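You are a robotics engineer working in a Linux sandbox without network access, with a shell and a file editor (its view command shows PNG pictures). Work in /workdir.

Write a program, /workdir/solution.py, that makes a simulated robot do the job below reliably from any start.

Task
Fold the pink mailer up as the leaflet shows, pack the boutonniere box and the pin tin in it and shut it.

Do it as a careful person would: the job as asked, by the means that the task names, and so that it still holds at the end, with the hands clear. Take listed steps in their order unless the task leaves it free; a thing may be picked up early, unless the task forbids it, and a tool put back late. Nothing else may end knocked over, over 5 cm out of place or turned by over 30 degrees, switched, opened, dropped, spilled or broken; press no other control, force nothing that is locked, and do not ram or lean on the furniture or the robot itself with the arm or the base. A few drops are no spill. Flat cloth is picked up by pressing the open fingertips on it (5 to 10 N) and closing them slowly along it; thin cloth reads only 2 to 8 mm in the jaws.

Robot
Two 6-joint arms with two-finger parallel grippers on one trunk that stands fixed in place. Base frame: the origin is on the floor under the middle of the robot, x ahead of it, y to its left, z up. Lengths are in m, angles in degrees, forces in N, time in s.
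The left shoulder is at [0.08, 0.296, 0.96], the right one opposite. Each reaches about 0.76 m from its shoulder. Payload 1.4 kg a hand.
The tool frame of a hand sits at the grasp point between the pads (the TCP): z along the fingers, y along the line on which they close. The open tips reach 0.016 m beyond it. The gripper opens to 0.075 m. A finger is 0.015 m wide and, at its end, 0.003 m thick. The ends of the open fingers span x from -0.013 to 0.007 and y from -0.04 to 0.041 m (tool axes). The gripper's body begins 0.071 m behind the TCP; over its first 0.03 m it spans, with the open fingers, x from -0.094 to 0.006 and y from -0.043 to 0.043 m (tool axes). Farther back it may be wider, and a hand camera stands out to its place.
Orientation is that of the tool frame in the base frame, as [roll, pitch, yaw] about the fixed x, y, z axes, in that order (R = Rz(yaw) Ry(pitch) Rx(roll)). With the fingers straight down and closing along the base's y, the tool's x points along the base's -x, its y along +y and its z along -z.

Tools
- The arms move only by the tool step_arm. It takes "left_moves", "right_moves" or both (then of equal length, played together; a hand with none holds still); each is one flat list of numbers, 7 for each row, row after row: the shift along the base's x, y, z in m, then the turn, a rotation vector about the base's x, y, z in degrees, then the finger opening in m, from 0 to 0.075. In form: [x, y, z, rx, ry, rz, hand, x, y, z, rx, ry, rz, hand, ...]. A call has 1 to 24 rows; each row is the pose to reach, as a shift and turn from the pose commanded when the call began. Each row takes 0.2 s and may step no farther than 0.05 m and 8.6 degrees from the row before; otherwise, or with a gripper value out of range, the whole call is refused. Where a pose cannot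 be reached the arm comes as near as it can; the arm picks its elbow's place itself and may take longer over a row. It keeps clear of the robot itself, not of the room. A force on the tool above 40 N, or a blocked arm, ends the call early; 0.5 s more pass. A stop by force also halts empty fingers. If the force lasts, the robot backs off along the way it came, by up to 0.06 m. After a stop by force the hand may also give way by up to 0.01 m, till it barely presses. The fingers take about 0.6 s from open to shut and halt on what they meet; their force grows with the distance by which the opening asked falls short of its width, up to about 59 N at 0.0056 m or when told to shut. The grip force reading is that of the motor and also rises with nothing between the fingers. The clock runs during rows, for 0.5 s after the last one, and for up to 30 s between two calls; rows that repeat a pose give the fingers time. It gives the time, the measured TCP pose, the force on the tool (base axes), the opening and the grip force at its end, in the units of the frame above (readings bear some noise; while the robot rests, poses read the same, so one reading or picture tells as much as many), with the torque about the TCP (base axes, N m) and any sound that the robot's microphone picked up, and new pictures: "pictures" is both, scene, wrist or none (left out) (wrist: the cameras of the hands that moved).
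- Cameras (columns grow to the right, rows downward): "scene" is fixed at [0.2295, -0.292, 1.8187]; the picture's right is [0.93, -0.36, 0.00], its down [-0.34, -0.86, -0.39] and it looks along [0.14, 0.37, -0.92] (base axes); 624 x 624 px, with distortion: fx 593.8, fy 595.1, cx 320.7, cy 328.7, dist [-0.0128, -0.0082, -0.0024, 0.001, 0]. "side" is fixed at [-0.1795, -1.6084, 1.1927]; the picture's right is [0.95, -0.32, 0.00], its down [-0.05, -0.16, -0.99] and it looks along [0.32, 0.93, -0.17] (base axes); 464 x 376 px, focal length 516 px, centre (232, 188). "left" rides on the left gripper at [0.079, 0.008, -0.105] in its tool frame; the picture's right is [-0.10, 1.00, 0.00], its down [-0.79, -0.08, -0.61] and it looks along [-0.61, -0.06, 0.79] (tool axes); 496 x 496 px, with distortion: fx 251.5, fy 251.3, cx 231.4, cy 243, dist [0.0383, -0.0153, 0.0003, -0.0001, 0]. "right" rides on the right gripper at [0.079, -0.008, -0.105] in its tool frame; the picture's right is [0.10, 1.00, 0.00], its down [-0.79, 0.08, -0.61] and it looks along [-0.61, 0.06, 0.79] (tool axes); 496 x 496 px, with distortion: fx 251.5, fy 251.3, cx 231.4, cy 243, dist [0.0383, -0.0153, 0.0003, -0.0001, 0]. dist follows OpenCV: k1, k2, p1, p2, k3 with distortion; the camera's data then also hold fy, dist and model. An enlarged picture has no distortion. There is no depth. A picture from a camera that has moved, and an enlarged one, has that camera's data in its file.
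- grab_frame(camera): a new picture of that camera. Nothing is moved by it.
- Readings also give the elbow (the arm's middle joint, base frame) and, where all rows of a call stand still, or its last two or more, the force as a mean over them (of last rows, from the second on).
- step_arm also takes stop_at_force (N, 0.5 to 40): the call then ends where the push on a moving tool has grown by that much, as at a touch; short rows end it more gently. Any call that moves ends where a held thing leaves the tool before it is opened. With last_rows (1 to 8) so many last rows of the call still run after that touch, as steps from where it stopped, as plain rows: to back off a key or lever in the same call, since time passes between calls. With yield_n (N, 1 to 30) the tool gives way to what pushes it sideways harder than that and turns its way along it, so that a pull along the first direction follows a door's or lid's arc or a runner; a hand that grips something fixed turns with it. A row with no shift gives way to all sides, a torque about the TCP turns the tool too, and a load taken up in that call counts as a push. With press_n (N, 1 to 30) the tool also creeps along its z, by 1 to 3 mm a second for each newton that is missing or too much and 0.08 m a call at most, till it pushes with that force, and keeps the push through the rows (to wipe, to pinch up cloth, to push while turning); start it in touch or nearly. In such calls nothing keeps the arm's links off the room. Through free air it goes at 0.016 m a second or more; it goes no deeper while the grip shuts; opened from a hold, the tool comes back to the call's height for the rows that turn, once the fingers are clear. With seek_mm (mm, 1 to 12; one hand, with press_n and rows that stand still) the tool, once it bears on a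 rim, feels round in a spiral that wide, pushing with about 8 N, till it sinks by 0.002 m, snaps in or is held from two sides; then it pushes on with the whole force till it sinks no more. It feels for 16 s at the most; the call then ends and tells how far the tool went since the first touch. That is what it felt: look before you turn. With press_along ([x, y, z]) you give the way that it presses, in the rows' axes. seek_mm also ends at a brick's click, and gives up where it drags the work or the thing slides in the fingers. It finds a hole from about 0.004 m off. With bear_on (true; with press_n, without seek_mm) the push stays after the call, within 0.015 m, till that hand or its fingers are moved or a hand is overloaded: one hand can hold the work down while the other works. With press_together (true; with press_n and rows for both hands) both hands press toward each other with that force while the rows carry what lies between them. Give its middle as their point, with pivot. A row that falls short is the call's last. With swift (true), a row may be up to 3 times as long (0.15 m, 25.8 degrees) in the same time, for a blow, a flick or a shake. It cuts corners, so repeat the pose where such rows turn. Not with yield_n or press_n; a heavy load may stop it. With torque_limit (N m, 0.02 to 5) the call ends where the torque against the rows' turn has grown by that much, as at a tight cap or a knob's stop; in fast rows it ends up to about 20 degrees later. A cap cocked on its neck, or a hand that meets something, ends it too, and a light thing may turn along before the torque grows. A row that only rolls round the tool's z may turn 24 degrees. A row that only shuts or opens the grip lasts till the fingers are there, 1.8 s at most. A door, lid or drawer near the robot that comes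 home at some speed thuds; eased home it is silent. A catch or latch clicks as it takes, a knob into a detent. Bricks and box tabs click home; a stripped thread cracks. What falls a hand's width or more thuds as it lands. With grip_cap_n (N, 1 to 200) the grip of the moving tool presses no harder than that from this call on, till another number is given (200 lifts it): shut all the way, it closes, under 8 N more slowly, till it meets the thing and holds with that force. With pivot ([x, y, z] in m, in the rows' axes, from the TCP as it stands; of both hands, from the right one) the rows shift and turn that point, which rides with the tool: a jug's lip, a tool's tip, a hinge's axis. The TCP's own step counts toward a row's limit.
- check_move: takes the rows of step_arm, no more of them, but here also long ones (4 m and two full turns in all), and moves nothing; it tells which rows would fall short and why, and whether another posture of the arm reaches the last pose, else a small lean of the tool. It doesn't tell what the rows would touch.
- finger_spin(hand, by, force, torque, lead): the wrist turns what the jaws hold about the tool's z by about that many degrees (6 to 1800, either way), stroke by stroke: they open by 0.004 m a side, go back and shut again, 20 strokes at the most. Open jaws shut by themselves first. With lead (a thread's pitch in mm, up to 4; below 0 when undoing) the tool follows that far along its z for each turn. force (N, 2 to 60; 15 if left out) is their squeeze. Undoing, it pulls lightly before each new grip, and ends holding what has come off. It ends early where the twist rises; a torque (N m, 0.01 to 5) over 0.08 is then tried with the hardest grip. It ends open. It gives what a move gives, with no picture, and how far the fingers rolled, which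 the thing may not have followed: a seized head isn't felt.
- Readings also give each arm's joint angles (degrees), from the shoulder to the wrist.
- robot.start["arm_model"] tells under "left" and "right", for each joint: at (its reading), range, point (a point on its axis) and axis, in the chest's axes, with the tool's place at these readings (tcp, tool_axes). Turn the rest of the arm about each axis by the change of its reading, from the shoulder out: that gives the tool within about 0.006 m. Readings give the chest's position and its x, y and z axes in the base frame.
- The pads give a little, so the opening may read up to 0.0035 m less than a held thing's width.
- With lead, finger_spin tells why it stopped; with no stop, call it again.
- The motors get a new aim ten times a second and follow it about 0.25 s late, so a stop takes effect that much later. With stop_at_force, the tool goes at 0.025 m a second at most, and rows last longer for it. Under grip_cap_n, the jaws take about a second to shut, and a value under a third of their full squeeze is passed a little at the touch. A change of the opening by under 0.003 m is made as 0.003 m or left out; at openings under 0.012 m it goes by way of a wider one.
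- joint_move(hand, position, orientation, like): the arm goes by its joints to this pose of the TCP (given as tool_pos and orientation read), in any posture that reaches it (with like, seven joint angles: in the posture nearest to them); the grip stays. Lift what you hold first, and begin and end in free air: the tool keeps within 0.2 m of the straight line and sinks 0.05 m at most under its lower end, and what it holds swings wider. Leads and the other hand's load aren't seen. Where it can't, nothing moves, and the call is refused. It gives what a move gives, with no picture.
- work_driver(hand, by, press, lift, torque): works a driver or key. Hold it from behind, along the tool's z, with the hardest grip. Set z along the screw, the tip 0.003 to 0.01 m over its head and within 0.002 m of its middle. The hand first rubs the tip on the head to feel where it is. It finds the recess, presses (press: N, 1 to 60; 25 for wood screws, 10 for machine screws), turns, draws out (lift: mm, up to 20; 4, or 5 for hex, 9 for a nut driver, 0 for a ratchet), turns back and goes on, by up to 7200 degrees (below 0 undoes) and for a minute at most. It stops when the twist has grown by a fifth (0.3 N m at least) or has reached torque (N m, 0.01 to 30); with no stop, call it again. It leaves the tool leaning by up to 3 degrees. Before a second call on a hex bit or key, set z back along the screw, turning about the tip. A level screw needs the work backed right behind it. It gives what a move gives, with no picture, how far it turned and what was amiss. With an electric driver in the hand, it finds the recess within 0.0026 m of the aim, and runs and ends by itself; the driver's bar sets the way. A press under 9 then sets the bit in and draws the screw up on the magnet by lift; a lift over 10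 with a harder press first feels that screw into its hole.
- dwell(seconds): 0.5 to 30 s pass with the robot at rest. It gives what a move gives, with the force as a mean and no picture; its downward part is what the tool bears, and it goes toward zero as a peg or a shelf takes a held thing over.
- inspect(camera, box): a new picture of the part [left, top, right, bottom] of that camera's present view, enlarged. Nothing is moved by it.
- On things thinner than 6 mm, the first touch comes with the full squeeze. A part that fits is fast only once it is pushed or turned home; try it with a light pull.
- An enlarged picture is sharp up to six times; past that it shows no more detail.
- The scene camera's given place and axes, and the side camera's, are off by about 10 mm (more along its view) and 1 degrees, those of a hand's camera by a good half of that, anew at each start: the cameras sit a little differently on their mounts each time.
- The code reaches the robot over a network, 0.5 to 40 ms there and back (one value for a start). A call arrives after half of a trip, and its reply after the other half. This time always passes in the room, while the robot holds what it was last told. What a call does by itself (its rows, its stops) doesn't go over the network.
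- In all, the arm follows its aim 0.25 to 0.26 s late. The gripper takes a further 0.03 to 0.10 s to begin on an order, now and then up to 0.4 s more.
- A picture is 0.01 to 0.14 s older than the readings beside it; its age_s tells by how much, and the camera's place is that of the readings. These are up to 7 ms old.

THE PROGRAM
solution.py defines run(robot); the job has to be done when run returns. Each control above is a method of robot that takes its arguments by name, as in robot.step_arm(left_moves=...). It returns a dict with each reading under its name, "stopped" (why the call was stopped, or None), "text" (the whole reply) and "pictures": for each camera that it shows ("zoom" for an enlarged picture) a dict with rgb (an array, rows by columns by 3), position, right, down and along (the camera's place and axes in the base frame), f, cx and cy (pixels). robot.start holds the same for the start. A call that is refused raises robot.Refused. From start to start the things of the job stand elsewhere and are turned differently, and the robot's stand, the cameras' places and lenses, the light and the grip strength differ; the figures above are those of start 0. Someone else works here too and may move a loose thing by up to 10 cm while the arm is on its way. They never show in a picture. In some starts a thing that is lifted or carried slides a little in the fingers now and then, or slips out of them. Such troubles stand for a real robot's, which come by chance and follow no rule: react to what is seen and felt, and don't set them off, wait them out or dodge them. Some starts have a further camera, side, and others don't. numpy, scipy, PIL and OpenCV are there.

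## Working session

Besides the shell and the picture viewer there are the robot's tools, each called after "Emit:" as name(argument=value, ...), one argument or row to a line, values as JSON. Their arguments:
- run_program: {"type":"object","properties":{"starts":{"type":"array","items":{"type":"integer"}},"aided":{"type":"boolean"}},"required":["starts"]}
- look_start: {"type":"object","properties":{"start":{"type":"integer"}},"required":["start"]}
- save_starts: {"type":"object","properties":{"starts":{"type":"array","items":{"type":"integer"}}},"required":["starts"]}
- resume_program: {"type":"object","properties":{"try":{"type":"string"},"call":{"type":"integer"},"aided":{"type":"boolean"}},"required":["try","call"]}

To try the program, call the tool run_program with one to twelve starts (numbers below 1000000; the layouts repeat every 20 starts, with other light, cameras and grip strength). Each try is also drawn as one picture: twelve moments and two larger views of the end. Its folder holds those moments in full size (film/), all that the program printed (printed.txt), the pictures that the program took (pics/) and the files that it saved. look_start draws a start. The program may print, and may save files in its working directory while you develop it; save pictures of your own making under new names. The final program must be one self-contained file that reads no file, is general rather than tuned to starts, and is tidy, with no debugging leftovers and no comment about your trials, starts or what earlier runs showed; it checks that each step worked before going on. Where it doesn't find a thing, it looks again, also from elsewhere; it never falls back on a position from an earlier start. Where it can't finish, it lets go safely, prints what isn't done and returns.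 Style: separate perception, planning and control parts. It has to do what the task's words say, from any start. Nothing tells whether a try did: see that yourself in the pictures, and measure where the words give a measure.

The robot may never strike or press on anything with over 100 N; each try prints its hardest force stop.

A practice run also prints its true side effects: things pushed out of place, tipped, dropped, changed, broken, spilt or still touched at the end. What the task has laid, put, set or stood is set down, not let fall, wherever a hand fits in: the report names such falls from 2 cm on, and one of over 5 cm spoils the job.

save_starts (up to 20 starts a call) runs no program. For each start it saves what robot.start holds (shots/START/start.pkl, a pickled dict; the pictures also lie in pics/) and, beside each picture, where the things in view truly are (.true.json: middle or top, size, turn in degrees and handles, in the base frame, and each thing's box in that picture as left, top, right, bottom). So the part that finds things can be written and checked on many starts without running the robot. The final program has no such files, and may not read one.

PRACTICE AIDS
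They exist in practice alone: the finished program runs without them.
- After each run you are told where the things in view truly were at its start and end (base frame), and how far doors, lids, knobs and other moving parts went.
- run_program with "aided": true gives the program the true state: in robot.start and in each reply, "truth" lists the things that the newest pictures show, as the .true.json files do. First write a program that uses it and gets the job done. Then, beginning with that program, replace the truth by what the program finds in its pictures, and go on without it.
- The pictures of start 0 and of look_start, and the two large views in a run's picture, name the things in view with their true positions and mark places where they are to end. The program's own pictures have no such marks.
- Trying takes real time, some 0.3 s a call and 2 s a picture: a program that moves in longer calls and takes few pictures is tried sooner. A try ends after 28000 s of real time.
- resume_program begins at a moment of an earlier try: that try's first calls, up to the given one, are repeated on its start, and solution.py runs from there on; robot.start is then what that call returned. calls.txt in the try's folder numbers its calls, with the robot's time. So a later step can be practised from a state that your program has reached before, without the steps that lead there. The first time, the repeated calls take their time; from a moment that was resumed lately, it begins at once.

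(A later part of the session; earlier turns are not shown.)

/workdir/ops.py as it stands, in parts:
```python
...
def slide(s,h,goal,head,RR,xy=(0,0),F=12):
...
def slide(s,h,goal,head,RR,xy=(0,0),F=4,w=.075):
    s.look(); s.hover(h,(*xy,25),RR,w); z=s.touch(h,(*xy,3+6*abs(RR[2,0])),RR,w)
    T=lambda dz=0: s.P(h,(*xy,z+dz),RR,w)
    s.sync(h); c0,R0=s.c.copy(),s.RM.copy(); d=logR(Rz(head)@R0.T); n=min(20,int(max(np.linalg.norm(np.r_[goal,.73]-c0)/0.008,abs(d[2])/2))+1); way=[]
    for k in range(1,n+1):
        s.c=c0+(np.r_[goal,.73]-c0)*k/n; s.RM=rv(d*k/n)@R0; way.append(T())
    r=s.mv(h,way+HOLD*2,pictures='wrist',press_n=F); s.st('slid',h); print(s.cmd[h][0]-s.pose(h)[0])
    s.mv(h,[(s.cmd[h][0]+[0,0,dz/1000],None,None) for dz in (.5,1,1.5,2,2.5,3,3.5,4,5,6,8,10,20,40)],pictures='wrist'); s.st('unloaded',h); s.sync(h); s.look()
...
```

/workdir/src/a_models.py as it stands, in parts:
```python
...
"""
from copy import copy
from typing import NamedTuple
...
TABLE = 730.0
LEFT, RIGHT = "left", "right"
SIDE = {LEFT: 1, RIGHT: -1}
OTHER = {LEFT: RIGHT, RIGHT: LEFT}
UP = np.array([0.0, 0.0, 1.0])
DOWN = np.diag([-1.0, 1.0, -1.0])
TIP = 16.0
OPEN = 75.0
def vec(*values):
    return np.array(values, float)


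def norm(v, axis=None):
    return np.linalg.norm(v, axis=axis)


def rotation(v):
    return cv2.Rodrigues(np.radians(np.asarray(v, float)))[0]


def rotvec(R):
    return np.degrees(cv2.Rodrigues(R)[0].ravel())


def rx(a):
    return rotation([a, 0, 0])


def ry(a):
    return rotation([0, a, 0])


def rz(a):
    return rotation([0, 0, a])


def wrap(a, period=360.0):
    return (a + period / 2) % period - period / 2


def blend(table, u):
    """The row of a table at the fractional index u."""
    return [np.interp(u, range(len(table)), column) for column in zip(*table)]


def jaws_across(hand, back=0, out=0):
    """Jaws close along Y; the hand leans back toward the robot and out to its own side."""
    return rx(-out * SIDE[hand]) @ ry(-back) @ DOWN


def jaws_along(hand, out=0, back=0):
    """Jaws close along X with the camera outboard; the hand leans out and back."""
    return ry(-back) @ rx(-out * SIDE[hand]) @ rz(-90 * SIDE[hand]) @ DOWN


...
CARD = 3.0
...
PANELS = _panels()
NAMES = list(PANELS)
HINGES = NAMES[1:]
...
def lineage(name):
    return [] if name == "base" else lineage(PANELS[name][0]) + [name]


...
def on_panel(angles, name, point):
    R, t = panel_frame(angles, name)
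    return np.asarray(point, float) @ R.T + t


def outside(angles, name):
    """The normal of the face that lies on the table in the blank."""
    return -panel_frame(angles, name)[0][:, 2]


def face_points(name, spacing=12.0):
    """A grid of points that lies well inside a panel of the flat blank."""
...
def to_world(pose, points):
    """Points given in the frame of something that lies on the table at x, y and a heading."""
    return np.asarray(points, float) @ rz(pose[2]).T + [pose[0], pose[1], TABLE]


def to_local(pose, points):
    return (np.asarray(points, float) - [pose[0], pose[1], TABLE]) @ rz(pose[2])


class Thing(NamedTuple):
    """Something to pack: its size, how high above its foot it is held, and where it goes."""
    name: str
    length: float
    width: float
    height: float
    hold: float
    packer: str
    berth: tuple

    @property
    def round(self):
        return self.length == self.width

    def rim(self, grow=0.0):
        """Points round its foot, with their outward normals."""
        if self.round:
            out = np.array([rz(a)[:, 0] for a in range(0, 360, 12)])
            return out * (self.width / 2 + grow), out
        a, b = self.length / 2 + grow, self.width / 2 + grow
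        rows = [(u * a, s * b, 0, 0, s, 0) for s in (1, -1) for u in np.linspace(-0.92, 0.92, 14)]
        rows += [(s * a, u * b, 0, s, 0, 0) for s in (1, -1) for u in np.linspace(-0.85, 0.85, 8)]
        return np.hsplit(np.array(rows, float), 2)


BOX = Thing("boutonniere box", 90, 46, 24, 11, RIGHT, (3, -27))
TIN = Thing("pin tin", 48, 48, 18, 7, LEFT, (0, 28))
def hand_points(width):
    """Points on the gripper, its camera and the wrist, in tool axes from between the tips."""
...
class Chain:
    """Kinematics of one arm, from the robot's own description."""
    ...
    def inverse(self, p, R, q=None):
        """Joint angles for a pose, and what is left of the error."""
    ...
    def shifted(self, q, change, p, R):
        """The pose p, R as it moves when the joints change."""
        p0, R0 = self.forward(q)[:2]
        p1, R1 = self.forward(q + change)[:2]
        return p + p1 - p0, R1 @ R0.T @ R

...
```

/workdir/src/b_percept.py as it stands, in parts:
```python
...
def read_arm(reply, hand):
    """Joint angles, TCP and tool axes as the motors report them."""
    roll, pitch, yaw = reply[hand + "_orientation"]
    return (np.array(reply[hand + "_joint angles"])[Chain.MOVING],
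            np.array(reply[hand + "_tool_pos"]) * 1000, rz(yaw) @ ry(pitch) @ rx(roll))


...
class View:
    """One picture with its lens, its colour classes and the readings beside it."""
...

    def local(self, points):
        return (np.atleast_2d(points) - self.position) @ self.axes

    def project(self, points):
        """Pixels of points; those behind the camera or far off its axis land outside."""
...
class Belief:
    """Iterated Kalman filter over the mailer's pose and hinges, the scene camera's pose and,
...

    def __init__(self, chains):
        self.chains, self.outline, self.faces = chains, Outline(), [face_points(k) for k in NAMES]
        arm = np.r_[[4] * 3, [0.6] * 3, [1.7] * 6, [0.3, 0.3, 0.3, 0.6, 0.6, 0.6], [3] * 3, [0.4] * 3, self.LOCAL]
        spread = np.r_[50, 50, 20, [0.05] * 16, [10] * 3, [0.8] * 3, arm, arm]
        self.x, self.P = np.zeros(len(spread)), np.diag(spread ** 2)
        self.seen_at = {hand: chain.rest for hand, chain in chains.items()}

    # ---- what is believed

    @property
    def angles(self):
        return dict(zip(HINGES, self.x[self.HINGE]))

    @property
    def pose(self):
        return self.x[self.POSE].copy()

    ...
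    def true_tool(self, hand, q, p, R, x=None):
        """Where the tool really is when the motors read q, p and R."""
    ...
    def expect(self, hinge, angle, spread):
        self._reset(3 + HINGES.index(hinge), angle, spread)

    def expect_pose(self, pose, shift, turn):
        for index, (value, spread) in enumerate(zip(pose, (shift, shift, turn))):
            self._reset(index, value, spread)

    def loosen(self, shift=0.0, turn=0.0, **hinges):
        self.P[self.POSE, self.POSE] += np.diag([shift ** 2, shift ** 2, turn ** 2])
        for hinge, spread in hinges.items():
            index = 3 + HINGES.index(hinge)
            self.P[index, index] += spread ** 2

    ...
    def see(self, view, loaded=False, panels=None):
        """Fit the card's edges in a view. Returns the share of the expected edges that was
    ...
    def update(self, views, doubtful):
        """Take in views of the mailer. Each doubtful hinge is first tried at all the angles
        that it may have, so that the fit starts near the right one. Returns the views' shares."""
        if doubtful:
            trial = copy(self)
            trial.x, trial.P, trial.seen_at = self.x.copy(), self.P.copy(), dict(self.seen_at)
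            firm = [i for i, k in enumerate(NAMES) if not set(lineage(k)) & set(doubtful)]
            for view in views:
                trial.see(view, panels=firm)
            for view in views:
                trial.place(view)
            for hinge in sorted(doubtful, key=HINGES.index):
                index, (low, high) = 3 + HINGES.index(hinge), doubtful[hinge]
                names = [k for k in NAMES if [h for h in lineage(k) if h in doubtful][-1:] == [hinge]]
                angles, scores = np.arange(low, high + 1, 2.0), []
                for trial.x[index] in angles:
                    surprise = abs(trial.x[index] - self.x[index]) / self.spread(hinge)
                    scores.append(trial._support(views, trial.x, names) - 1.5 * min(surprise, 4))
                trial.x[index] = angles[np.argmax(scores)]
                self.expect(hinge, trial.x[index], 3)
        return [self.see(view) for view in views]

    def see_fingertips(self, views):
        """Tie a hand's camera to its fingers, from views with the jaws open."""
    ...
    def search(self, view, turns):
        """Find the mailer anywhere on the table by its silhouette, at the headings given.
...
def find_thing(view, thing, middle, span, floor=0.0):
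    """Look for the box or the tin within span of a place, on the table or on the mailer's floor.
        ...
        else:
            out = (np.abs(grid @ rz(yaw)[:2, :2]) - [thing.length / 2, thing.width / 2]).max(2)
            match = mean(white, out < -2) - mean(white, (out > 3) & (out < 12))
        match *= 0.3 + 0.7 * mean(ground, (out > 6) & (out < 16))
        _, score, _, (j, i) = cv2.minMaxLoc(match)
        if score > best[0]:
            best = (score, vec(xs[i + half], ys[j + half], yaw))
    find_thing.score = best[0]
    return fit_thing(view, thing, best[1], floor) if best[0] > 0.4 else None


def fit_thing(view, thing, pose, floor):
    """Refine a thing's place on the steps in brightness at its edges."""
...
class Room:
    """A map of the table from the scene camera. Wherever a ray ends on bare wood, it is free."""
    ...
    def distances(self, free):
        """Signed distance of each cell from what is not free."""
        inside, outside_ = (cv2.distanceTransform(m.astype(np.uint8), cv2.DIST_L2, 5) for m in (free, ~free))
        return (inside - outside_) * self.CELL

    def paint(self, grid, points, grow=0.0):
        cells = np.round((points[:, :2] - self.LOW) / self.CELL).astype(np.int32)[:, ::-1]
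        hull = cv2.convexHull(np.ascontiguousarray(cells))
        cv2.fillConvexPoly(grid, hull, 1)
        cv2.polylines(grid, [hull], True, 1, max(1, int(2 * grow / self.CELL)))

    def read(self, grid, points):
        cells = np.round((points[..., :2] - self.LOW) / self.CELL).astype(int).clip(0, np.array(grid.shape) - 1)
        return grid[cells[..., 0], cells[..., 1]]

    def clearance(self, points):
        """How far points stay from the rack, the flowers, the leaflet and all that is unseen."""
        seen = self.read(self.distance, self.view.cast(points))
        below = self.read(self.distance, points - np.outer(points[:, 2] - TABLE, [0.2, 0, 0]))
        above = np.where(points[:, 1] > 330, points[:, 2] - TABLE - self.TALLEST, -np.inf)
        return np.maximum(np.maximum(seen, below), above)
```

```bash
cd /workdir; cat > src/c_plan.py <<'E'
from b_percept import *

# ======================================================================================
# Planning
# ======================================================================================

WORLD = vec(0, 0, 0)


class Aim(NamedTuple):
    """Where the fingertips are to be, in the frame of the mailer unless another is named.
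    finger picks the pad on that side of the tool's y, or with 0 the point between the two;
    jaws is the opening to ask for where it is to fall short of the width."""
    tip: np.ndarray
    axes: np.ndarray
    width: float = 0.0
    finger: int = 0
    force: tuple = (0, 0, 0)
    jaws: float = None

    def plus(self, *shift):
        return self._replace(tip=self.tip + shift)

    def back(self, distance):
        return self._replace(tip=self.tip - self.axes[:, 2] * distance)

    def level(self, z):
        return self._replace(tip=vec(*self.tip[:2], z))

    def pushing(self, force):
        return self._replace(force=tuple(force))

    def opened(self, width):
        return self._replace(width=width, jaws=None)

    def tool(self, frame):
        """The TCP and the tool's axes in the base frame."""
        R = rz(frame[2]) @ self.axes
        return to_world(frame, self.tip) - R @ [0, self.finger * self.width / 2, TIP], R

    def hand(self, frame):
        p, R = self.tool(frame)
        return p + (hand_points(self.width) + TIP * UP) @ R.T


def sin(a):
    return np.sin(np.radians(a))


def cos(a):
    return np.cos(np.radians(a))


def standoff(axes, normal):
    """From a face to the middle of a fingertip whose corner touches it."""
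    return normal * (6 * abs(axes[:, 0] @ normal) + 2 * abs(axes[:, 1] @ normal))


def near_finger(axes):
    """Which finger is nearer to the robot when the jaws close along X."""
    return -int(np.sign(axes[0, 1]))


def side_of(flap):
    return LEFT if flap[0] == "l" else RIGHT


# ---- Fingertip paths. Pads stick to card, so each path follows the arc of what it touches.


def prise_path(flap, hand, back):
    """One fingertip stands inside a flat flap's hinge, the other pinches the flap's cut edge,
    and the hand rolls about the first. Gives the path over the roll, and the span pinched."""
    if flap == "F":
        stand, out, axes, span = (-51.5, 45 * SIDE[hand]), vec(-1, 0, 0), jaws_along(hand, 10), 69.5
    else:
        s = SIDE[side_of(flap)]
        stand, span = ((187, 63.5 * s), 69.3) if flap[1] == "W" else ((0, 153.5 * s), 68.7)
        out, axes = vec(0, s, 0), jaws_across(hand, back)
    finger = -int(np.sign(axes[:, 1] @ out))

    def path(roll):
        return Aim(vec(*stand, CARD + 6 * abs(axes[2, 0])), rotation(np.cross(out, UP) * roll) @ axes, OPEN, finger)
    return path, span


def scoop_path(flap, angle, back):
    """The lower finger goes under a raised side flap and lifts it between the closing jaws."""
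    hand = side_of(flap)
    s, axes = SIDE[hand], jaws_across(hand, back, 50)
    edge = vec(187, 132.8 * s, 0) if flap[1] == "W" else vec(0, 222.2 * s, 0)
    depth = np.clip((on_panel({flap: angle}, flap, edge)[2] - 8) / sin(40), 6, 24)

    def path(u):
        now = angle + (40 - angle) * u
        tip = on_panel({flap: now}, flap, edge) - depth * vec(0, s * cos(40), sin(40))
        return Aim(tip, axes, 30 - 26 * u, s)
    return path


def lid_path(hand, radius, y, out):
    """A shut finger behind the lid, round the back wall's hinge."""
    def path(a):
        return Aim(vec(56.4 + radius * cos(a) + 7 * sin(a), y * SIDE[hand], radius * sin(a) - 3 * cos(a)),
                   jaws_across(hand, 5, out))
    return path


def under_wing(hand):
    return [Aim(vec(x, y * SIDE[hand], z), jaws_across(hand, 5, 55))
            for x, y, z in ((180, 150, 8), (177, 118, 7.5), (173, 103, 9), (163, 88, 16))]


def front_path(hand, angle):
    """The nearer finger under the front wall's edge, then on its face, round its hinge."""
    axes, y = jaws_along(hand, 28, 28), 60 * SIDE[hand]
    depth = min((on_panel({"F": angle}, "F", [-121, y, 0])[2] - 10) / -axes[2, 2], 20)

    def path(a):
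        if a < 62:
            tip = on_panel({"F": a}, "F", [-121, y, 0]) + axes[:, 2] * depth
        else:
            tip = on_panel({"F": a}, "F", [-121 + depth * cos(28), y + axes[1, 2] * depth, 0])
        return Aim(tip, axes, np.interp(a, [30, 70], [36, 22]), near_finger(axes))
    return path


EAR_POSTURES = {
    "F": ([-22, 10, 60, 120, 160], [(38, 38, -35), (28, 40, -35), (18, 40, -42), (14, 42, -42), (4, 42, -42)]),
    "B": ([-15, 30, 90, 120, 160], [(-12, 48, 35), (-8, 50, 25), (8, 60, 0), (20, 63, 0), (33, 66, 0)]),
}


def ear_path(hand, wall, angles):
    """A shut finger on an ear's outer face; the postures (yaw, lean out, roll) clear the walls."""
    ear, s, (stages, postures) = hand[0] + wall + "E", SIDE[hand], EAR_POSTURES[wall]

    def path(a):
        now = {ear: a, wall: np.interp(a, [0, 40, 90, 150], [angles[wall], 87, 87, 80])}
        yaw, out, roll = (np.interp(a, stages, column) * s for column in zip(*postures))
        axes = rz(yaw) @ rx(-out) @ rz(-roll) @ DOWN
        tip = on_panel(now, ear, [76.4 if wall == "B" else -76.4, 129 * s, 0])
        return Aim(tip + standoff(axes, outside(now, ear)), axes)
    return path


def wall_path(hand, radius, stages):
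    """The inboard finger on the inner wall's outer face, radius from its hinge. Each stage:
    the angles of outer wall, top and inner wall, the hand's lean out and back, its opening."""
    s, names = SIDE[hand], [hand[0] + k for k in "OTI"]

    def path(u):
        *folds, out, back, width = blend(stages, u)
        now, axes = dict(zip(names, folds)), jaws_across(hand, back, out)
        slant, depth = max(0, 100 - out - sum(folds)), 62 - radius
        tip = on_panel(now, names[2], [-12, s * (222.2 - depth * cos(slant)), -depth * sin(slant)])
        tip = tip + standoff(axes, outside(now, names[2]))
        return Aim(vec(*tip[:2], max(tip[2], 8)), axes, width, -s)
    return path


def raise_stages(inner):
    return [(0, 0, inner, 50, 0, 0), (15, 4, inner + 8, 50, 0, 0), (40, 8, inner + 13, 50, 10, 0),
            (65, 8, inner + 13, 50, 15, 0), (88, 8, inner + 13, 48, 20, 0)]


def crease_stages(outer, top, inner):
    """There and back again: the way back leads to where the wall springs."""
    j = inner + 8
    return [(outer - 8, top, inner, 50, 15, 0), (outer, top, inner, 50, 15, 0),
            ((outer + 90) / 2, top + 5, j, 50, 15, 0), (90, top + 10, j, 50, 15, 0), (90, max(40, top + 15), j, 48, 18, 0),
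            (90, max(60, top + 20), j, 42, 20, 0), (90, 80, j, 35, 22, 0), (90, 98, j, 30, 22, 0),
            (90, 75, j, 35, 22, 0), (75, 60, j - 5, 45, 18, 0), (60, 55, inner, 50, 15, 0),
            (45, 50, inner, 50, 15, 0), (35, 45, inner, 50, 15, 0)]


def roll_stages(outer, top, inner):
    return [(outer - 8, top, inner, 42, 20, 75), (outer, top, inner, 42, 20, 75),
            ((outer + 90) / 2, top + 5, inner + 4, 38, 22, 75), (88, top + 10, inner + 8, 32, 25, 75),
            (90, 78, inner + 16, 26, 28, 75), (90, 84, max(54, inner + 20), 20, 30, 64),
            (90, 84, max(72, inner + 24), 12, 30, 44), (90, 80, 86, 7, 30, 28), (90, 76, 96, 4, 30, 18)]


def unwing_path(hand, angles):
    """A shut finger pushes a wing that stands in the side wall's way back past flat."""
    wing = hand[0] + "W"

    def path(u):
        now = {"B": angles["B"], "L": angles["L"] - 22 * u, wing: angles[wing] + (-20 - angles[wing]) * u}
        return Aim(on_panel(now, wing, [187, 122 * SIDE[hand], 2 * CARD]), jaws_along(hand, 55, 20))
    return path


def wing_path(hand, angles):
    """The nearer finger folds a wing of the upright lid; the other then comes behind the lid."""
    wing, axes = hand[0] + "W", jaws_along(hand, 58, -2)

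    def path(a):
        give = np.interp(a, [0, 20, 60, 100, 130, 160], [0, 10, 7, 0, -2, 0])
        now = {"B": angles["B"], "L": angles["L"] + give, wing: a}
        tip = on_panel(now, wing, [186, 117.3 * SIDE[hand], 0]) + standoff(axes, outside(now, wing))
        behind = on_panel(now, "L", [186, 0, 0])[0] + np.interp(a, [90, 125, 145], [25, 10, 0])
        return Aim(tip, axes, np.clip(behind - tip[0], 10, OPEN), near_finger(axes))
    return path


def tuck_grip(hand, lid, tuck):
    """Both pads flat on the tuck."""
    tip = on_panel({"B": 90, "L": lid, "K": tuck}, "K", [265.8, 25 * SIDE[hand], CARD / 2])
    return Aim(tip, ry(-lid - tuck) @ jaws_along(hand, 45))


def shut_path(hand, lid, tuck):
    """The nearer finger folds the tuck past square while the other comes behind the lid; pinched
    so, the lid swings down and the tuck passes inside the front wall. Each stage: the angles
    of lid and tuck, the rear finger's gap, and the pushes of the two fingers."""
    def least(floor, more):
        return max(floor, lid + more)

    stages = [(lid, tuck, 22, 0, 0), (lid + 7, tuck + 8, 18, 1.5, 0), (least(12, 8), max(78, tuck + 14), 14, 3, 0),
              (least(11, 7), max(92, tuck + 20), 9, 3.5, 0), (least(9, 5), 108, 4, 3.5, 0),
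              (least(9, 5), 126, 0, 3.5, 3), (least(25, 8), 126, 0, 3.5, 8), (least(40, 10), 126, 0, 3.5, 8),
              (52, 124, 0, 3.5, 8), (62, 120, 0, 3.5, 8), (70, 114, 0, 3.5, 8)]

    def path(u):
        swing, fold, gap, front, rear = blend(stages, u)
        now = {"B": 90.5, "L": swing, "K": fold}
        tip = on_panel(now, "K", [269.8, -5 * SIDE[hand], 0])
        span = on_panel(now, "L", [203.8, 0, -gap]) - tip
        back = np.clip(np.degrees(np.arctan2(span[2], span[0])), -8, 46)
        axes, normal = jaws_along(hand, 45, back), outside(now, "L")
        width = min(OPEN, span @ normal / (vec(cos(back), 0, sin(back)) @ normal))
        return Aim(tip + 4.2 * vec(-sin(back), 0, cos(back)), axes, width, near_finger(axes),
                   tuple(-outside(now, "K") * front - normal * rear))
    return path


def lid_home_path(hand, width):
    """The rear finger takes the lid on down while the other swings clear of the front wall."""
    def path(a):
        now = {"B": 90.5, "L": a}
        axes, normal = jaws_along(hand, 45, np.interp(a, [70, 78], [46, 4])), outside(now, "L")
        return Aim(on_panel(now, "L", [203.8, -5 * SIDE[hand], 0]) + normal * 3, axes,
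                   np.interp(a, [70, 78], [width, 54]), -near_finger(axes), tuple(-normal * 5))
    return path


# ---- Room for the hands, and where things are to lie


def card_points(pose, angles):
    return to_world(pose, np.vstack([on_panel(angles, k, np.vstack([face_points(k), corner_points(k)])) for k in NAMES]))


def corner_points(name):
    return np.array([(*corner, CARD / 2) for corner in PANELS[name][3]], float)


def thing_points(thing, pose):
    rim = thing.rim()[0]
    return to_world(pose, np.vstack([rim, rim + thing.height * UP]))


def glide(start, goal, count):
    """Poses on the straight way from one to another."""
    return [start + (goal - start) * u for u in np.linspace(0, 1, count)]


class Slide(NamedTuple):
    """How the flat blank is brought before the robot: the flap that serves as its handle, the
    hand that prises it, the leans back for prising and for holding, and where it is slid to."""
    flap: str
    priser: str
    prise_back: float
    hold_back: float
    goal: np.ndarray


class Planner:
    """Chooses postures and places from the arms' reach and the map of the table."""

    def __init__(self, chains, room):
        self.chains, self.room = chains, room
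        self.home = vec(425, np.clip(room.right + 255, -10, 45), 0)

    def margin(self, hand, aim, frame, obstacles=None):
        """The least room in mm that a pose leaves, with a degree of joint range counted as two."""
        chain, points = self.chains[hand], aim.hand(frame)
        q, error = chain.inverse(*aim.tool(frame))
        joints = min((q - chain.limits[:, 0]).min(), (chain.limits[:, 1] - q).min(), q[2] - 12)
        trunk = norm(np.c_[points[:, 0] - 150, np.abs(points[:, 2] - 850) - 22].clip(0), 1).min()
        rooms = [2 * joints - error, trunk - 12, self.room.clearance(points).min()]
        if obstacles is not None:
            rooms.append(norm(points[:, None] - obstacles[None], 2).min() - 12)
        return min(rooms)

    def farthest(self, start, goal, angles):
        """The goal, drawn back toward the robot till the card clears the leaflet all the way."""
        def room(pose):
            points = to_world(pose, np.vstack([on_panel(angles, k, corner_points(k)) for k in ("K", "lW", "rW")]))
            return self.room.clearance(points).min()

        goal, need = goal.copy(), min(8, room(start) - 2)
        while goal[0] > 275 and min(map(room, glide(start, goal, 8)[1:])) < need:
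            goal[0] -= 5
        return goal

    def best_back(self, hand, aims, backs):
        """Of the leans back, the one that leaves most room; aims gives (aim, frame) pairs for one."""
        return max((min(30, *(self.margin(hand, aim, frame) for aim, frame in aims(back))) - abs(back) / 6, back)
                   for back in backs)

    def prise(self, flap, pose):
        """Room, lean back and hand for prising a flap."""
        def aims(back):
            return [(prise_path(flap, hand, back)[0](roll), pose) for roll in (-3, 16, 34)]

        choices = []
        for hand in SIDE:
            room, back = self.best_back(hand, aims, (0, 10, 20, 30, 38))
            choices.append((room - 3 * (hand != side_of(flap)), back, hand))
        return max(choices)

    def slides(self, pose):
        """The ways to slide the flat blank, best first."""
        goal = self.farthest(pose, vec(395, *self.home[1:]), {})

        def aims(back):
            path = scoop_path(flap, 20, back)
            return [(path(0).plus(0, 25 * SIDE[side_of(flap)], 0), pose), (path(1), pose), (path(1), goal)]

        choices = []
        for flap in ("lW", "rW", "lI", "rI"):
            room, prise_back, priser = self.prise(flap, pose)
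            hold_room, hold_back = self.best_back(side_of(flap), aims, (-8, 0, 8, 16))
            choices.append((min(room, hold_room), Slide(flap, priser, prise_back, hold_back, goal)))
        return [slide for _, slide in sorted(choices, key=lambda choice: -choice[0])]

    def work_area(self, pose, slide):
        """Signed distance from all that the blank and the fingers sweep close above the table."""
        swept = np.zeros(self.room.bare.shape, np.uint8)
        way, wing = glide(pose, slide.goal, 12), side_of(slide.flap) if slide.flap[1] == "W" else LEFT
        for place in way + glide(slide.goal, self.home, 6):
            for name in NAMES:
                if place[0] <= max(pose[0], slide.goal[0]) or "L" not in lineage(name):
                    self.room.paint(swept, to_world(place, corner_points(name)))
        scoop = scoop_path(slide.flap, 20, slide.hold_back)
        aims = [(scoop(1), place) for place in way] + [(under_wing(wing)[0], slide.goal)]
        aims += [(scoop(0).plus(0, 25 * SIDE[side_of(slide.flap)], 0), pose),
                 (prise_path(slide.flap, slide.priser, slide.prise_back)[0](0), pose),
                 (prise_path(wing[0] + "W", wing, 30)[0](0), slide.goal)]
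        for hand in SIDE:
            aims.append((wall_path(hand, 49, raise_stages(16))(0).plus(0, 20 * SIDE[hand], 0), self.home))
        for aim, frame in aims:
            points = aim.hand(frame)
            self.room.paint(swept, points[points[:, 2] < TABLE + 36])
        return self.room.distances(swept == 0)

    def grasps(self, hand, thing, pose, backs, obstacles=None):
        """Grasps of a thing, best first: room, aim in the base frame, lean back and yaw."""
        found = []
        for yaw in range(-100, 101, 20) if thing.round else [wrap(pose[2], 180) + k for k in (-180, 0, 180)]:
            for back in backs if abs(yaw) < 150 else []:
                for axes in [rz(yaw) @ jaws_across(hand, back)]:
                    aim = Aim(vec(*pose[:2], thing.hold), axes, OPEN)
                    room = min(self.margin(hand, aim.plus(0, 0, up), WORLD, obstacles) for up in (0, 70))
                    found.append((min(room, 25) - abs(yaw) / 30 - abs(back - 20) / 30, aim, back, yaw))
        return sorted(found, key=lambda grasp: -grasp[0])

    def standing_card(self):
        angles = dict.fromkeys(HINGES, 90) | dict.fromkeys(("L", "K", "lW", "rW"), 0)
        return card_points(self.home, angles)

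    def may_stay(self, thing, pose, area):
        """Whether a thing lies out of the way and can be packed from there."""
        return (self.room.read(area, thing_points(thing, pose)).min() > 6
                and self.grasps(thing.packer, thing, pose, [35], self.standing_card())[0][0] > 10)

    def parking(self, thing, area):
        """Places for a thing beside the mailer, from the handiest on."""
        s, support = SIDE[thing.packer], self.room.distances(self.room.bare)
        spots = np.array([(x, self.home[1] + s * y, yaw) for x in range(300, 661, 12) for y in range(165, 400, 12)
                          for yaw in ([0] if thing.round else (0, 30, -30))], float)
        costs = norm(spots - [550, self.home[1] + s * 235, 0], 1)
        for i, spot in enumerate(spots):
            rim = to_world(spot, thing.rim()[0][::3])
            room = min(self.room.read(area, rim).min() - 4, self.room.read(support, rim).min())
            costs[i] += 8 * max(0, 14 - room) if room > 0 else np.inf
        for i in np.argsort(costs)[:60]:
            if costs[i] < np.inf and self.grasps(thing.packer, thing, spots[i], [35], self.standing_card())[0][0] > 6:
                yield spots[i]
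E
cat > src/d_control.py <<'E'
from c_plan import *

# ======================================================================================
# Control
# ======================================================================================


class Blocked(Exception):
    """An arm was stopped by force or could not go where it was sent."""


def between(a, b, step, turn):
    """Rows from one (TCP, axes, opening) to another, none longer than step and turn."""
    spin = rotvec(b[1] @ a[1].T)
    count = int(max(norm(b[0] - a[0]) / step, norm(spin) / turn)) + 1
    return [(a[0] + (b[0] - a[0]) * u, rotation(spin * u) @ a[1], a[2] + (b[2] - a[2]) * u)
            for u in np.arange(1, count + 1) / count]


def apart(a, b):
    return norm(a[0] - b[0]) + norm(rotvec(a[1] @ b[1].T))


class Arms:
    """Moves the true fingertips, by way of the belief about how the arms misread them."""

    def __init__(self, robot, belief):
        self.robot, self.belief, self.reply, self.heard = robot, belief, robot.start, ""
        self.sent = {hand: (*read_arm(self.reply, hand)[1:], min(OPEN, self.width(hand))) for hand in SIDE}
        self.trail = {hand: [self.sent[hand]] for hand in SIDE}

    # ---- readings

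    def width(self, hand):
        return self.reply[hand + "_width"] * 1000

    def upward_force(self, hand):
        return self.reply[hand + "_wrist_force"][2]

    def tip(self, hand, finger=0, frame=None):
        p, R = self.belief.true_tool(hand, *read_arm(self.reply, hand))
        return to_local(self.belief.pose if frame is None else frame, p + R @ [0, finger * self.width(hand) / 2, TIP])

    def here(self, hand):
        """The present pose as an aim."""
        R = self.belief.true_tool(hand, *read_arm(self.reply, hand))[1]
        return Aim(self.tip(hand), rz(-self.belief.pose[2]) @ R, self.sent[hand][2])

    # ---- rows

    def row_for(self, hand, aim, frame=None):
        """What to command so that the fingers truly get there and push with the aim's force."""
        frame = self.belief.pose if frame is None else frame
        chain, q = self.belief.chains[hand], read_arm(self.reply, hand)[0]
        p, R = goal, goal_axes = aim.tool(frame)
        for _ in range(3):
            q = chain.inverse(p, R, q)[0]
            true, true_axes = self.belief.true_tool(hand, q, p, R)
            p, R = p + goal - true, goal_axes @ true_axes.T @ R
        if any(aim.force):
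            pad = p + R @ [0, aim.finger * aim.width / 2, TIP]
            p, R = chain.shifted(q, chain.give(q, pad, rz(frame[2]) @ aim.force), p, R)
        return p, rotation(rotvec(R)), aim.width if aim.jaws is None else aim.jaws

    def _numbers(self, hand, rows):
        p0, R0, _ = self.sent[hand]
        return [float(x) for p, R, width in rows
                for x in (*(p - p0) / 1000, *rotvec(R @ R0.T), np.clip(width, 0, OPEN) / 1000)]

    def _record(self, hand, rows):
        """Keep the way that a hand came, with its loops cut out."""
        trail = self.trail[hand]
        for row in rows:
            again = [i for i, old in enumerate(trail) if norm(old[0] - row[0]) < 3 and apart(old, row) < 4]
            trail[again[0] if again else len(trail):] = [row]

    def _call(self, rows, options):
        """One call of the robot. Returns how many of its rows were played, and what ended it early."""
        moves = {hand + "_moves": self._numbers(hand, part) for hand, part in rows.items()}
        self.reply = self.robot.step_arm(**moves, **options)
        self.heard += self.reply.get("heard") or ""
        early = re.search(r"(?:stopped in|can:) row (\d+)", self.reply["text"])
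        count = len(next(iter(rows.values())))
        count = min(count, int(early.group(1))) if early else count
        for hand, part in rows.items():
            self._record(hand, part[:count])
            self.sent[hand] = part[count - 1]
            if early or self.reply["stopped"]:
                self.resync(hand)
        return count, str(self.reply["stopped"] or ("short" if early else ""))

    def play(self, ways, step=40.0, turn=8.0, picture=False, **options):
        """Play each hand's rows together. A row that falls short is left out."""
        rows = {hand: [row for a, b in zip([self.sent[hand], *way], way) for row in between(a, b, step, turn)]
                for hand, way in ways.items()}
        count = max(map(len, rows.values()))
        rows = {hand: part + part[-1:] * (count - len(part)) for hand, part in rows.items()}
        done, mishaps = 0, 0
        while done < count:
            shot = {"pictures": "wrist"} if picture and done + 24 >= count else {}
            played, why = self._call({hand: part[done:done + 24] for hand, part in rows.items()}, options | shot)
            done += played
            if not why:
                continue
            mishaps += 1
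            off = max(apart(self.sent[hand], part[done - 1]) for hand, part in rows.items())
            if "force" in why or "block" in why or mishaps > 6 or off > 60:
                raise Blocked(why)
            if done < count or "left the tool" in why:
                done = min(done, count - 1)
                leads = {hand: between(self.sent[hand], part[done], 45, 8) for hand, part in rows.items()}
                lead = max(map(len, leads.values()))
                rows = {hand: leads[hand] + [part[done]] * (lead - len(leads[hand])) + part[done + 1:]
                        for hand, part in rows.items()}
                done, count = 0, lead + count - done - 1

    def can_reach(self, hand, aims, frame):
        rows = [self.row_for(hand, aim, frame) for aim in aims]
        try:
            return "fall short" not in self.robot.check_move(**{hand + "_moves": self._numbers(hand, rows)})["text"]
        except self.robot.Refused:
            return False

    # ---- motions

    def resync(self, hand):
        """Count further moves from where the arm has got to, which takes out its lag."""
        self.sent[hand] = (*read_arm(self.reply, hand)[1:], self.sent[hand][2])

    def move(self, hand, aims, frame=None, **options):
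        self.play({hand: [self.row_for(hand, aim, frame) for aim in aims]}, **options)

    def wait(self, seconds):
        self.reply = self.robot.dwell(seconds=seconds)
        self.heard += self.reply.get("heard") or ""

    def jaws(self, hand, width, cap=200):
        """Open or shut the jaws and wait till they stand. Returns the opening."""
        row = (*self.sent[hand][:2], width)
        self.play({hand: [row] * 4}, grip_cap_n=cap)
        for _ in range(4):
            before = self.width(hand)
            if abs(before - width) < 1:
                break
            self.play({hand: [row]})
            if abs(self.width(hand) - before) < 0.25:
                break
        return self.width(hand)

    def settle(self, hand, aim, frame=None):
        """Bring the tip to rest on an aim in free air."""
        self.move(hand, [aim], frame, step=8)
        for _ in range(3):
            if np.abs(aim.tip - self.tip(hand, aim.finger, frame)).max() < 0.8:
                break
            self.resync(hand)
            self.move(hand, [aim], frame, step=8)

    def over(self, hand, aim, height=150.0, frame=None):
        """Go to an aim from above, crossing no lower than height."""
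        now = self.here(hand)
        rows = [self.row_for(hand, now.level(height))] if now.tip[2] < height - 5 else []
        rows += [self.row_for(hand, way, frame) for way in (aim.level(max(height, aim.tip[2])), aim)]
        self.play({hand: rows})
        self.resync(hand)

    def touch(self, hand, aim):
        """Feel down for the surface that is expected at an aim; returns the aim on it."""
        self.settle(hand, aim.plus(0, 0, 9))
        self.move(hand, [aim.plus(0, 0, 5)], step=4)
        free = self.upward_force(hand)
        for drop in np.arange(2.5, -10, -1.5):
            self.move(hand, [aim.plus(0, 0, drop)])
            if self.upward_force(hand) > min(free, 2) + 4.5:
                break
        return aim.level(np.clip(self.tip(hand, aim.finger)[2], aim.tip[2] - 5, aim.tip[2] + 4) - 0.5)

    def follow(self, hand, path, stations, most=32.0, gain=0.85, lead=(0, 0, 0)):
        """Step along a path against the card, leading the soft arm by what it lags."""
        lead = vec(*lead)
        for station in stations:
            aim = path(station)
            self.move(hand, [aim.plus(*lead)], step=8, turn=5)
            lead = lead + gain * (aim.tip - self.tip(hand, aim.finger))
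            lead *= min(1, most / (norm(lead) + 1e-9))
        return lead

    def ease_back(self, hand, path, stations, lead):
        """Go back along a path with the card as it springs, letting the lead run out."""
        fading = np.linspace(0.85, -0.4, len(stations)).clip(0)
        self.move(hand, [path(u).plus(*lead * k) for u, k in zip(stations, fading)], step=12)

    def retreat(self, hand):
        """After a mishap, go back the way that the hand came."""
        way = self.trail[hand][::-1]
        for start in range(0, len(way), 8):
            try:
                self.play({hand: way[start:start + 8]}, step=15, grip_cap_n=200)
            except Blocked:
                continue
        self.resync(hand)
        self.trail[hand] = [self.sent[hand]]
E
sed -i 's/^from copy import copy$/import re\nfrom contextlib import contextmanager\nfrom copy import copy/' src/a_models.py; grep -h "NOTE" runs/038*/printed.txt | head -3 | cut -c1-400; grep -h "heard" runs/041*/printed.txt | head -2 | cut -c1-200
```

```text
NOTE right hand out of reach, approached as far as the arm can: row 11 (row 11: joint 3 at its end (1 is at the shoulder); short by 0.011 m and 0.0 degrees)
NOTE right hand out of reach, approached as far as the arm can: row 1 (row 1: joint 3 at its end (1 is at the shoulder); short by 0.009 m and 0.0 degrees)
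NOTE right hand out of reach, approached as far as the arm can: row 3 (row 3: the arm would meet the robot's body; short by 0.005 m and 0.0 degrees)
NOTE heard: click, click
```

```bash
cd /workdir; python3 - <<'E'
p='/workdir/src/b_percept.py'; s=open(p).read()
s=s.replace('''    def local(self, points):''','''    def carried(self, reply):
        """This view's lens at the place to which the hand has since carried it."""
        view = copy(self)
        if self.hand:
            view.arm = read_arm(reply, self.hand)
            turn = view.arm[2] @ self.arm[2].T
            view.given = view.arm[1] + turn @ (self.given[0] - self.arm[1]), turn @ self.given[1]
        return view

    def local(self, points):''')
s=s.replace('''            trial = copy(self)
            trial.x, trial.P, trial.seen_at = self.x.copy(), self.P.copy(), dict(self.seen_at)
''','''            trial = self.clone()
''')
s=s.replace('''    # ---- what is believed
''','''    def clone(self):
        twin = copy(self)
        twin.adopt(self)
        return twin

    def adopt(self, other):
        self.x, self.P, self.seen_at = other.x.copy(), other.P.copy(), dict(other.seen_at)

    # ---- what is believed
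''')
s=s.replace("    return fit_thing(view, thing, best[1], floor) if best[0] > 0.4 else None","    need = 0.4 if view.hand or floor else 0.48 if thing.round else 0.6\n    return fit_thing(view, thing, best[1], floor) if best[0] > need else None")
s+='''

class Eyes:
    """Takes pictures and hands them to the belief."""

    def __init__(self, robot, belief):
        self.robot, self.belief, self.fixed = robot, belief, set()
        self.lenses = {name: View(name, robot.start["pictures"][name], robot.start) for name in ("scene", *SIDE)}

    def whole(self, camera):
        reply = self.robot.grab_frame(camera=camera)
        view = View(camera, reply["pictures"][camera], reply)
        self.belief.place(view)
        return view

    def close(self, camera, points, reply):
        """A picture that is enlarged round some points, as far as that gains anything."""
        lens = self.lenses[camera].carried(reply)
        self.belief.place(lens)
        uv, size = lens.project(points).clip(0, lens.size), lens.size.min()
        half = max(np.ptp(uv, axis=0).max() * 0.55 + 14, size / 10)
        if half > 0.4 * size:
            return self.whole(camera)
        u, v = ((uv.min(0) + uv.max(0)) / 2).clip(half, lens.size - half)
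        reply = self.robot.inspect(camera=camera, box=[int(u - half), int(v - half), int(u + half), int(v + half)])
        view = View(camera, reply["pictures"]["zoom"], reply)
        self.belief.place(view)
        return view

    def look(self, reply, cameras, shift, doubts):
        """Bring the belief up to date. shift: how far the mailer may have slid; doubts: for
        hinges that were worked, the angle expected and the lowest and highest possible.
        If the pictures do not fit, the mailer is sought afresh. Returns the views."""
        belief, angles = self.belief, self.belief.angles
        loose = [k for k in HINGES if k not in self.fixed and any(abs(angles[j]) > 4 for j in lineage(k))]
        belief.loosen(shift, shift / 2, **dict.fromkeys(loose, 0.5 + min(shift, 2) / 2))
        for hinge, (angle, low, high) in doubts.items():
            belief.expect(hinge, angle, (high - low) / 8)
        ranges, prior = {k: doubt[1:] for k, doubt in doubts.items()}, belief.clone()
        views = [self.close(camera, card_points(belief.pose, belief.angles), reply) for camera in cameras]
        shares = belief.update(views, ranges)
        if shares[0] < (0.3 if views[0].hand else 0.5):
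            scene, hands = self.whole("scene"), [view for view in views if view.hand]
            fresh = prior.clone()
            fresh.expect_pose(fresh.search(scene, prior.pose[2] + np.arange(-40, 41, 4))[0], 10, 4)
            gain = fresh.update([scene, *hands], ranges)[0] - belief.clone().see(scene)
            if gain > 0.15:
                belief.adopt(fresh)
        for view in views:
            belief.place(view)
        return views
'''
open(p,'w').write(s)
p='/workdir/src/c_plan.py'; s=open(p).read()
a=s.index('def card_points'); b=s.index('def thing_points')
blk=s[a:b]; s=s[:a]+s[b:]
s=s.replace('''    def prise(self, flap, pose):
        """Room, lean back and hand for prising a flap."""
''','''    def prise(self, flap, pose, angles):
        """Room, lean back and hand for prising a flap."""
        card = card_points(pose, angles)
        card = card[card[:, 2] > TABLE + 35]

''').replace("room, back = self.best_back(hand, aims, (0, 10, 20, 30, 38))","room, back = self.best_back(hand, aims, (10, 20, 30, 38), card if len(card) else None)")
s=s.replace("def best_back(self, hand, aims, backs):","def best_back(self, hand, aims, backs, obstacles=None):").replace('''        return max((min(30, *(self.margin(hand, aim, frame) for aim, frame in aims(back))) - abs(back) / 6, back)
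                   for back in backs)''','''        rooms = [min(self.margin(hand, aim, frame, obstacles) for aim, frame in aims(back)) for back in backs]
        return max((min(room, 30) - abs(back) / 6, back) for room, back in zip(rooms, backs))''').replace("self.prise(flap, pose)","self.prise(flap, pose, {})")
s=s.replace('''                for axes in [rz(yaw) @ jaws_across(hand, back)]:
                    aim = Aim(vec(*pose[:2], thing.hold), axes, OPEN)
                    room = min(self.margin(hand, aim.plus(0, 0, up), WORLD, obstacles) for up in (0, 70))
                    found.append((min(room, 25) - abs(yaw) / 30 - abs(back - 20) / 30, aim, back, yaw))
''','''                aim = grasp(thing, pose, yaw, back)
                room = min(self.margin(hand, aim.plus(0, 0, up), WORLD, obstacles) for up in (0, 70))
                found.append((min(room, 25) - abs(yaw) / 30 - abs(back - 20) / 30, yaw, back))
''').replace("room, aim in the base frame, lean back and yaw.","room, yaw and lean back.").replace("return sorted(found, key=lambda grasp: -grasp[0])","return sorted(found, reverse=True)")
s=s.replace("def grasps(self, hand, thing, pose, backs, obstacles=None):","def grasps(self, thing, pose, backs, obstacles=None):").replace("        found = []\n        for yaw in range(-100","        hand, found = thing.packer, []\n        for yaw in range(-100").replace("self.grasps(thing.packer, thing,","self.grasps(thing,")
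s=s.replace('''def glide(''','''def grasp(thing, place, yaw, back):
    return Aim(vec(*place[:2], thing.hold), rz(yaw) @ jaws_across(thing.packer, back), OPEN)


def glide(''')
open(p,'w').write(s)
p='/workdir/src/a_models.py'; s=open(p).read()
s=s.replace('''class Thing(NamedTuple):''','''def corner_points(name):
    return np.array([(*corner, CARD / 2) for corner in PANELS[name][3]], float)


CARD_POINTS = {name: np.vstack([face_points(name), corner_points(name)]) for name in NAMES}


def card_points(pose, angles):
    return to_world(pose, np.vstack([on_panel(angles, name, CARD_POINTS[name]) for name in NAMES]))


class Thing(NamedTuple):''')
open(p,'w').write(s)
E
cat > src/e_job.py <<'E'
from d_control import *

# ======================================================================================
# The job
# ======================================================================================


class Unfinished(Exception):
    """A step could not be done."""


class Hands:
    """What all steps share: looking, going out and back, holding the card down, trying again."""

    def __init__(self, robot):
        self.belief = Belief({hand: Chain(robot.start, hand) for hand in SIDE})
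        self.arms, self.eyes = Arms(robot, self.belief), Eyes(robot, self.belief)
        self.planner, self.holder = None, None

    def angle(self, hinge):
        return self.belief.angles[hinge]

    def look(self, *hands, shift=2.5, **doubts):
        return self.eyes.look(self.arms.reply, ["scene", *hands], shift, doubts)

    def glance(self, hand, shift=0.7, **doubts):
        return self.eyes.look(self.arms.reply, [hand], shift, doubts)[0]

    def withdraw(self, *hands):
        """Up, and out to where the hand's camera overlooks the mailer."""
        ways = {}
        for hand in hands:
            now, middle = self.arms.here(hand), self.planner.home[1] if self.planner else 0
            station = Aim(vec(380, middle + 225 * SIDE[hand], 175), jaws_along(hand, 35, 10), OPEN)
            ways[hand] = [self.arms.row_for(hand, now.level(175))] if now.tip[2] < 165 else []
            ways[hand] += [self.arms.row_for(hand, station, WORLD)] * 2
        self.arms.play(ways, grip_cap_n=200)
        for hand in hands:
            self.arms.resync(hand)
            self.arms.trail[hand] = [self.arms.sent[hand]]

    def approach(self, hand, aim, height=150.0):
        """Go to an aim near the card and check from there that the card lies as believed."""
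        self.arms.over(hand, aim, height)
        self.arms.move(hand, [aim] * 2)
        before = self.belief.pose
        self.glance(hand)
        if norm((self.belief.pose - before) * [1, 1, 3]) > 20:
            raise Blocked("the mailer has moved")

    @contextmanager
    def holding(self, hand, aim, force, lead_in=25.0, height=150.0):
        """Keep the card from sliding: a shut finger comes in along its axis and presses on it."""
        aim = aim._replace(tip=aim.tip + standoff(aim.axes, UP))
        self.approach(hand, aim.back(lead_in), height)
        self.arms.move(hand, [aim.back(15)], step=12)
        aim = self.arms.touch(hand, aim)
        with self.pressing(hand, aim, force):
            yield
        self.arms.move(hand, [aim.plus(0, 0, 8).back(lead_in)], step=20)
        self.withdraw(hand)

    @contextmanager
    def pressing(self, hand, aim, force):
        force = vec(*force)
        self.arms.move(hand, [aim.pushing(force * k) for k in (0.25, 0.5, 0.75, 1)], step=6)
        self.holder = hand
        yield
        self.holder = None
        self.arms.move(hand, [aim.pushing(force * k) for k in (0.75, 0.5, 0.25, 0)], step=6)
        if not aim.width:
            self.arms.move(hand, [aim.plus(0, 0, 8)], step=5)

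    def back_off(self, *hands):
        """After a mishap: the working hand goes back the way it came, then the one that holds."""
        for hand in sorted(hands, key=lambda hand: hand == self.holder):
            self.arms.retreat(hand)
        if self.holder in hands:
            self.holder = None

    def achieve(self, what, hand, act, check, good, enough=None, tries=3):
        """Act and look till the result is good; after the last try, enough will do."""
        for _ in range(tries):
            if good():
                return
            try:
                act()
            except Blocked:
                self.back_off(hand)
            check()
        if not (enough or good)():
            raise Unfinished(what)

    def bend(self, what, hand, act, hinge, doubt, good, enough, **others):
        """Work a hinge till it rests at an angle that is good, or in the end at least enough."""
        self.achieve(what, hand, act, lambda: self.look(hand, **{hinge: doubt}, **others),
                     lambda: self.angle(hinge) >= good, lambda: self.angle(hinge) >= enough)


class Job(Hands):
    def __init__(self, robot):
        super().__init__(robot)
        self.places, self.packed = {}, set()
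        self.first = LEFT

    def steps(self):
        return [
            ("find the mailer", self.survey),
            ("slide the mailer before the robot", self.position),
            ("lift the lid", self.lift_lid),
            ("loosen the walls from the table", self.loosen_walls),
            ("fold up the back wall", self.back_wall),
            ("fold up the front wall", self.front_wall),
            ("fold in the first two ears", self.first_ears),
            ("fold in the other ears and roll the first side wall", self.first_side),
            ("roll the second side wall", self.second_side),
            ("pack the boutonniere box", lambda: self.pack(BOX)),
            ("pack the pin tin", lambda: self.pack(TIN)),
            ("fold in the lid's wings", self.wings),
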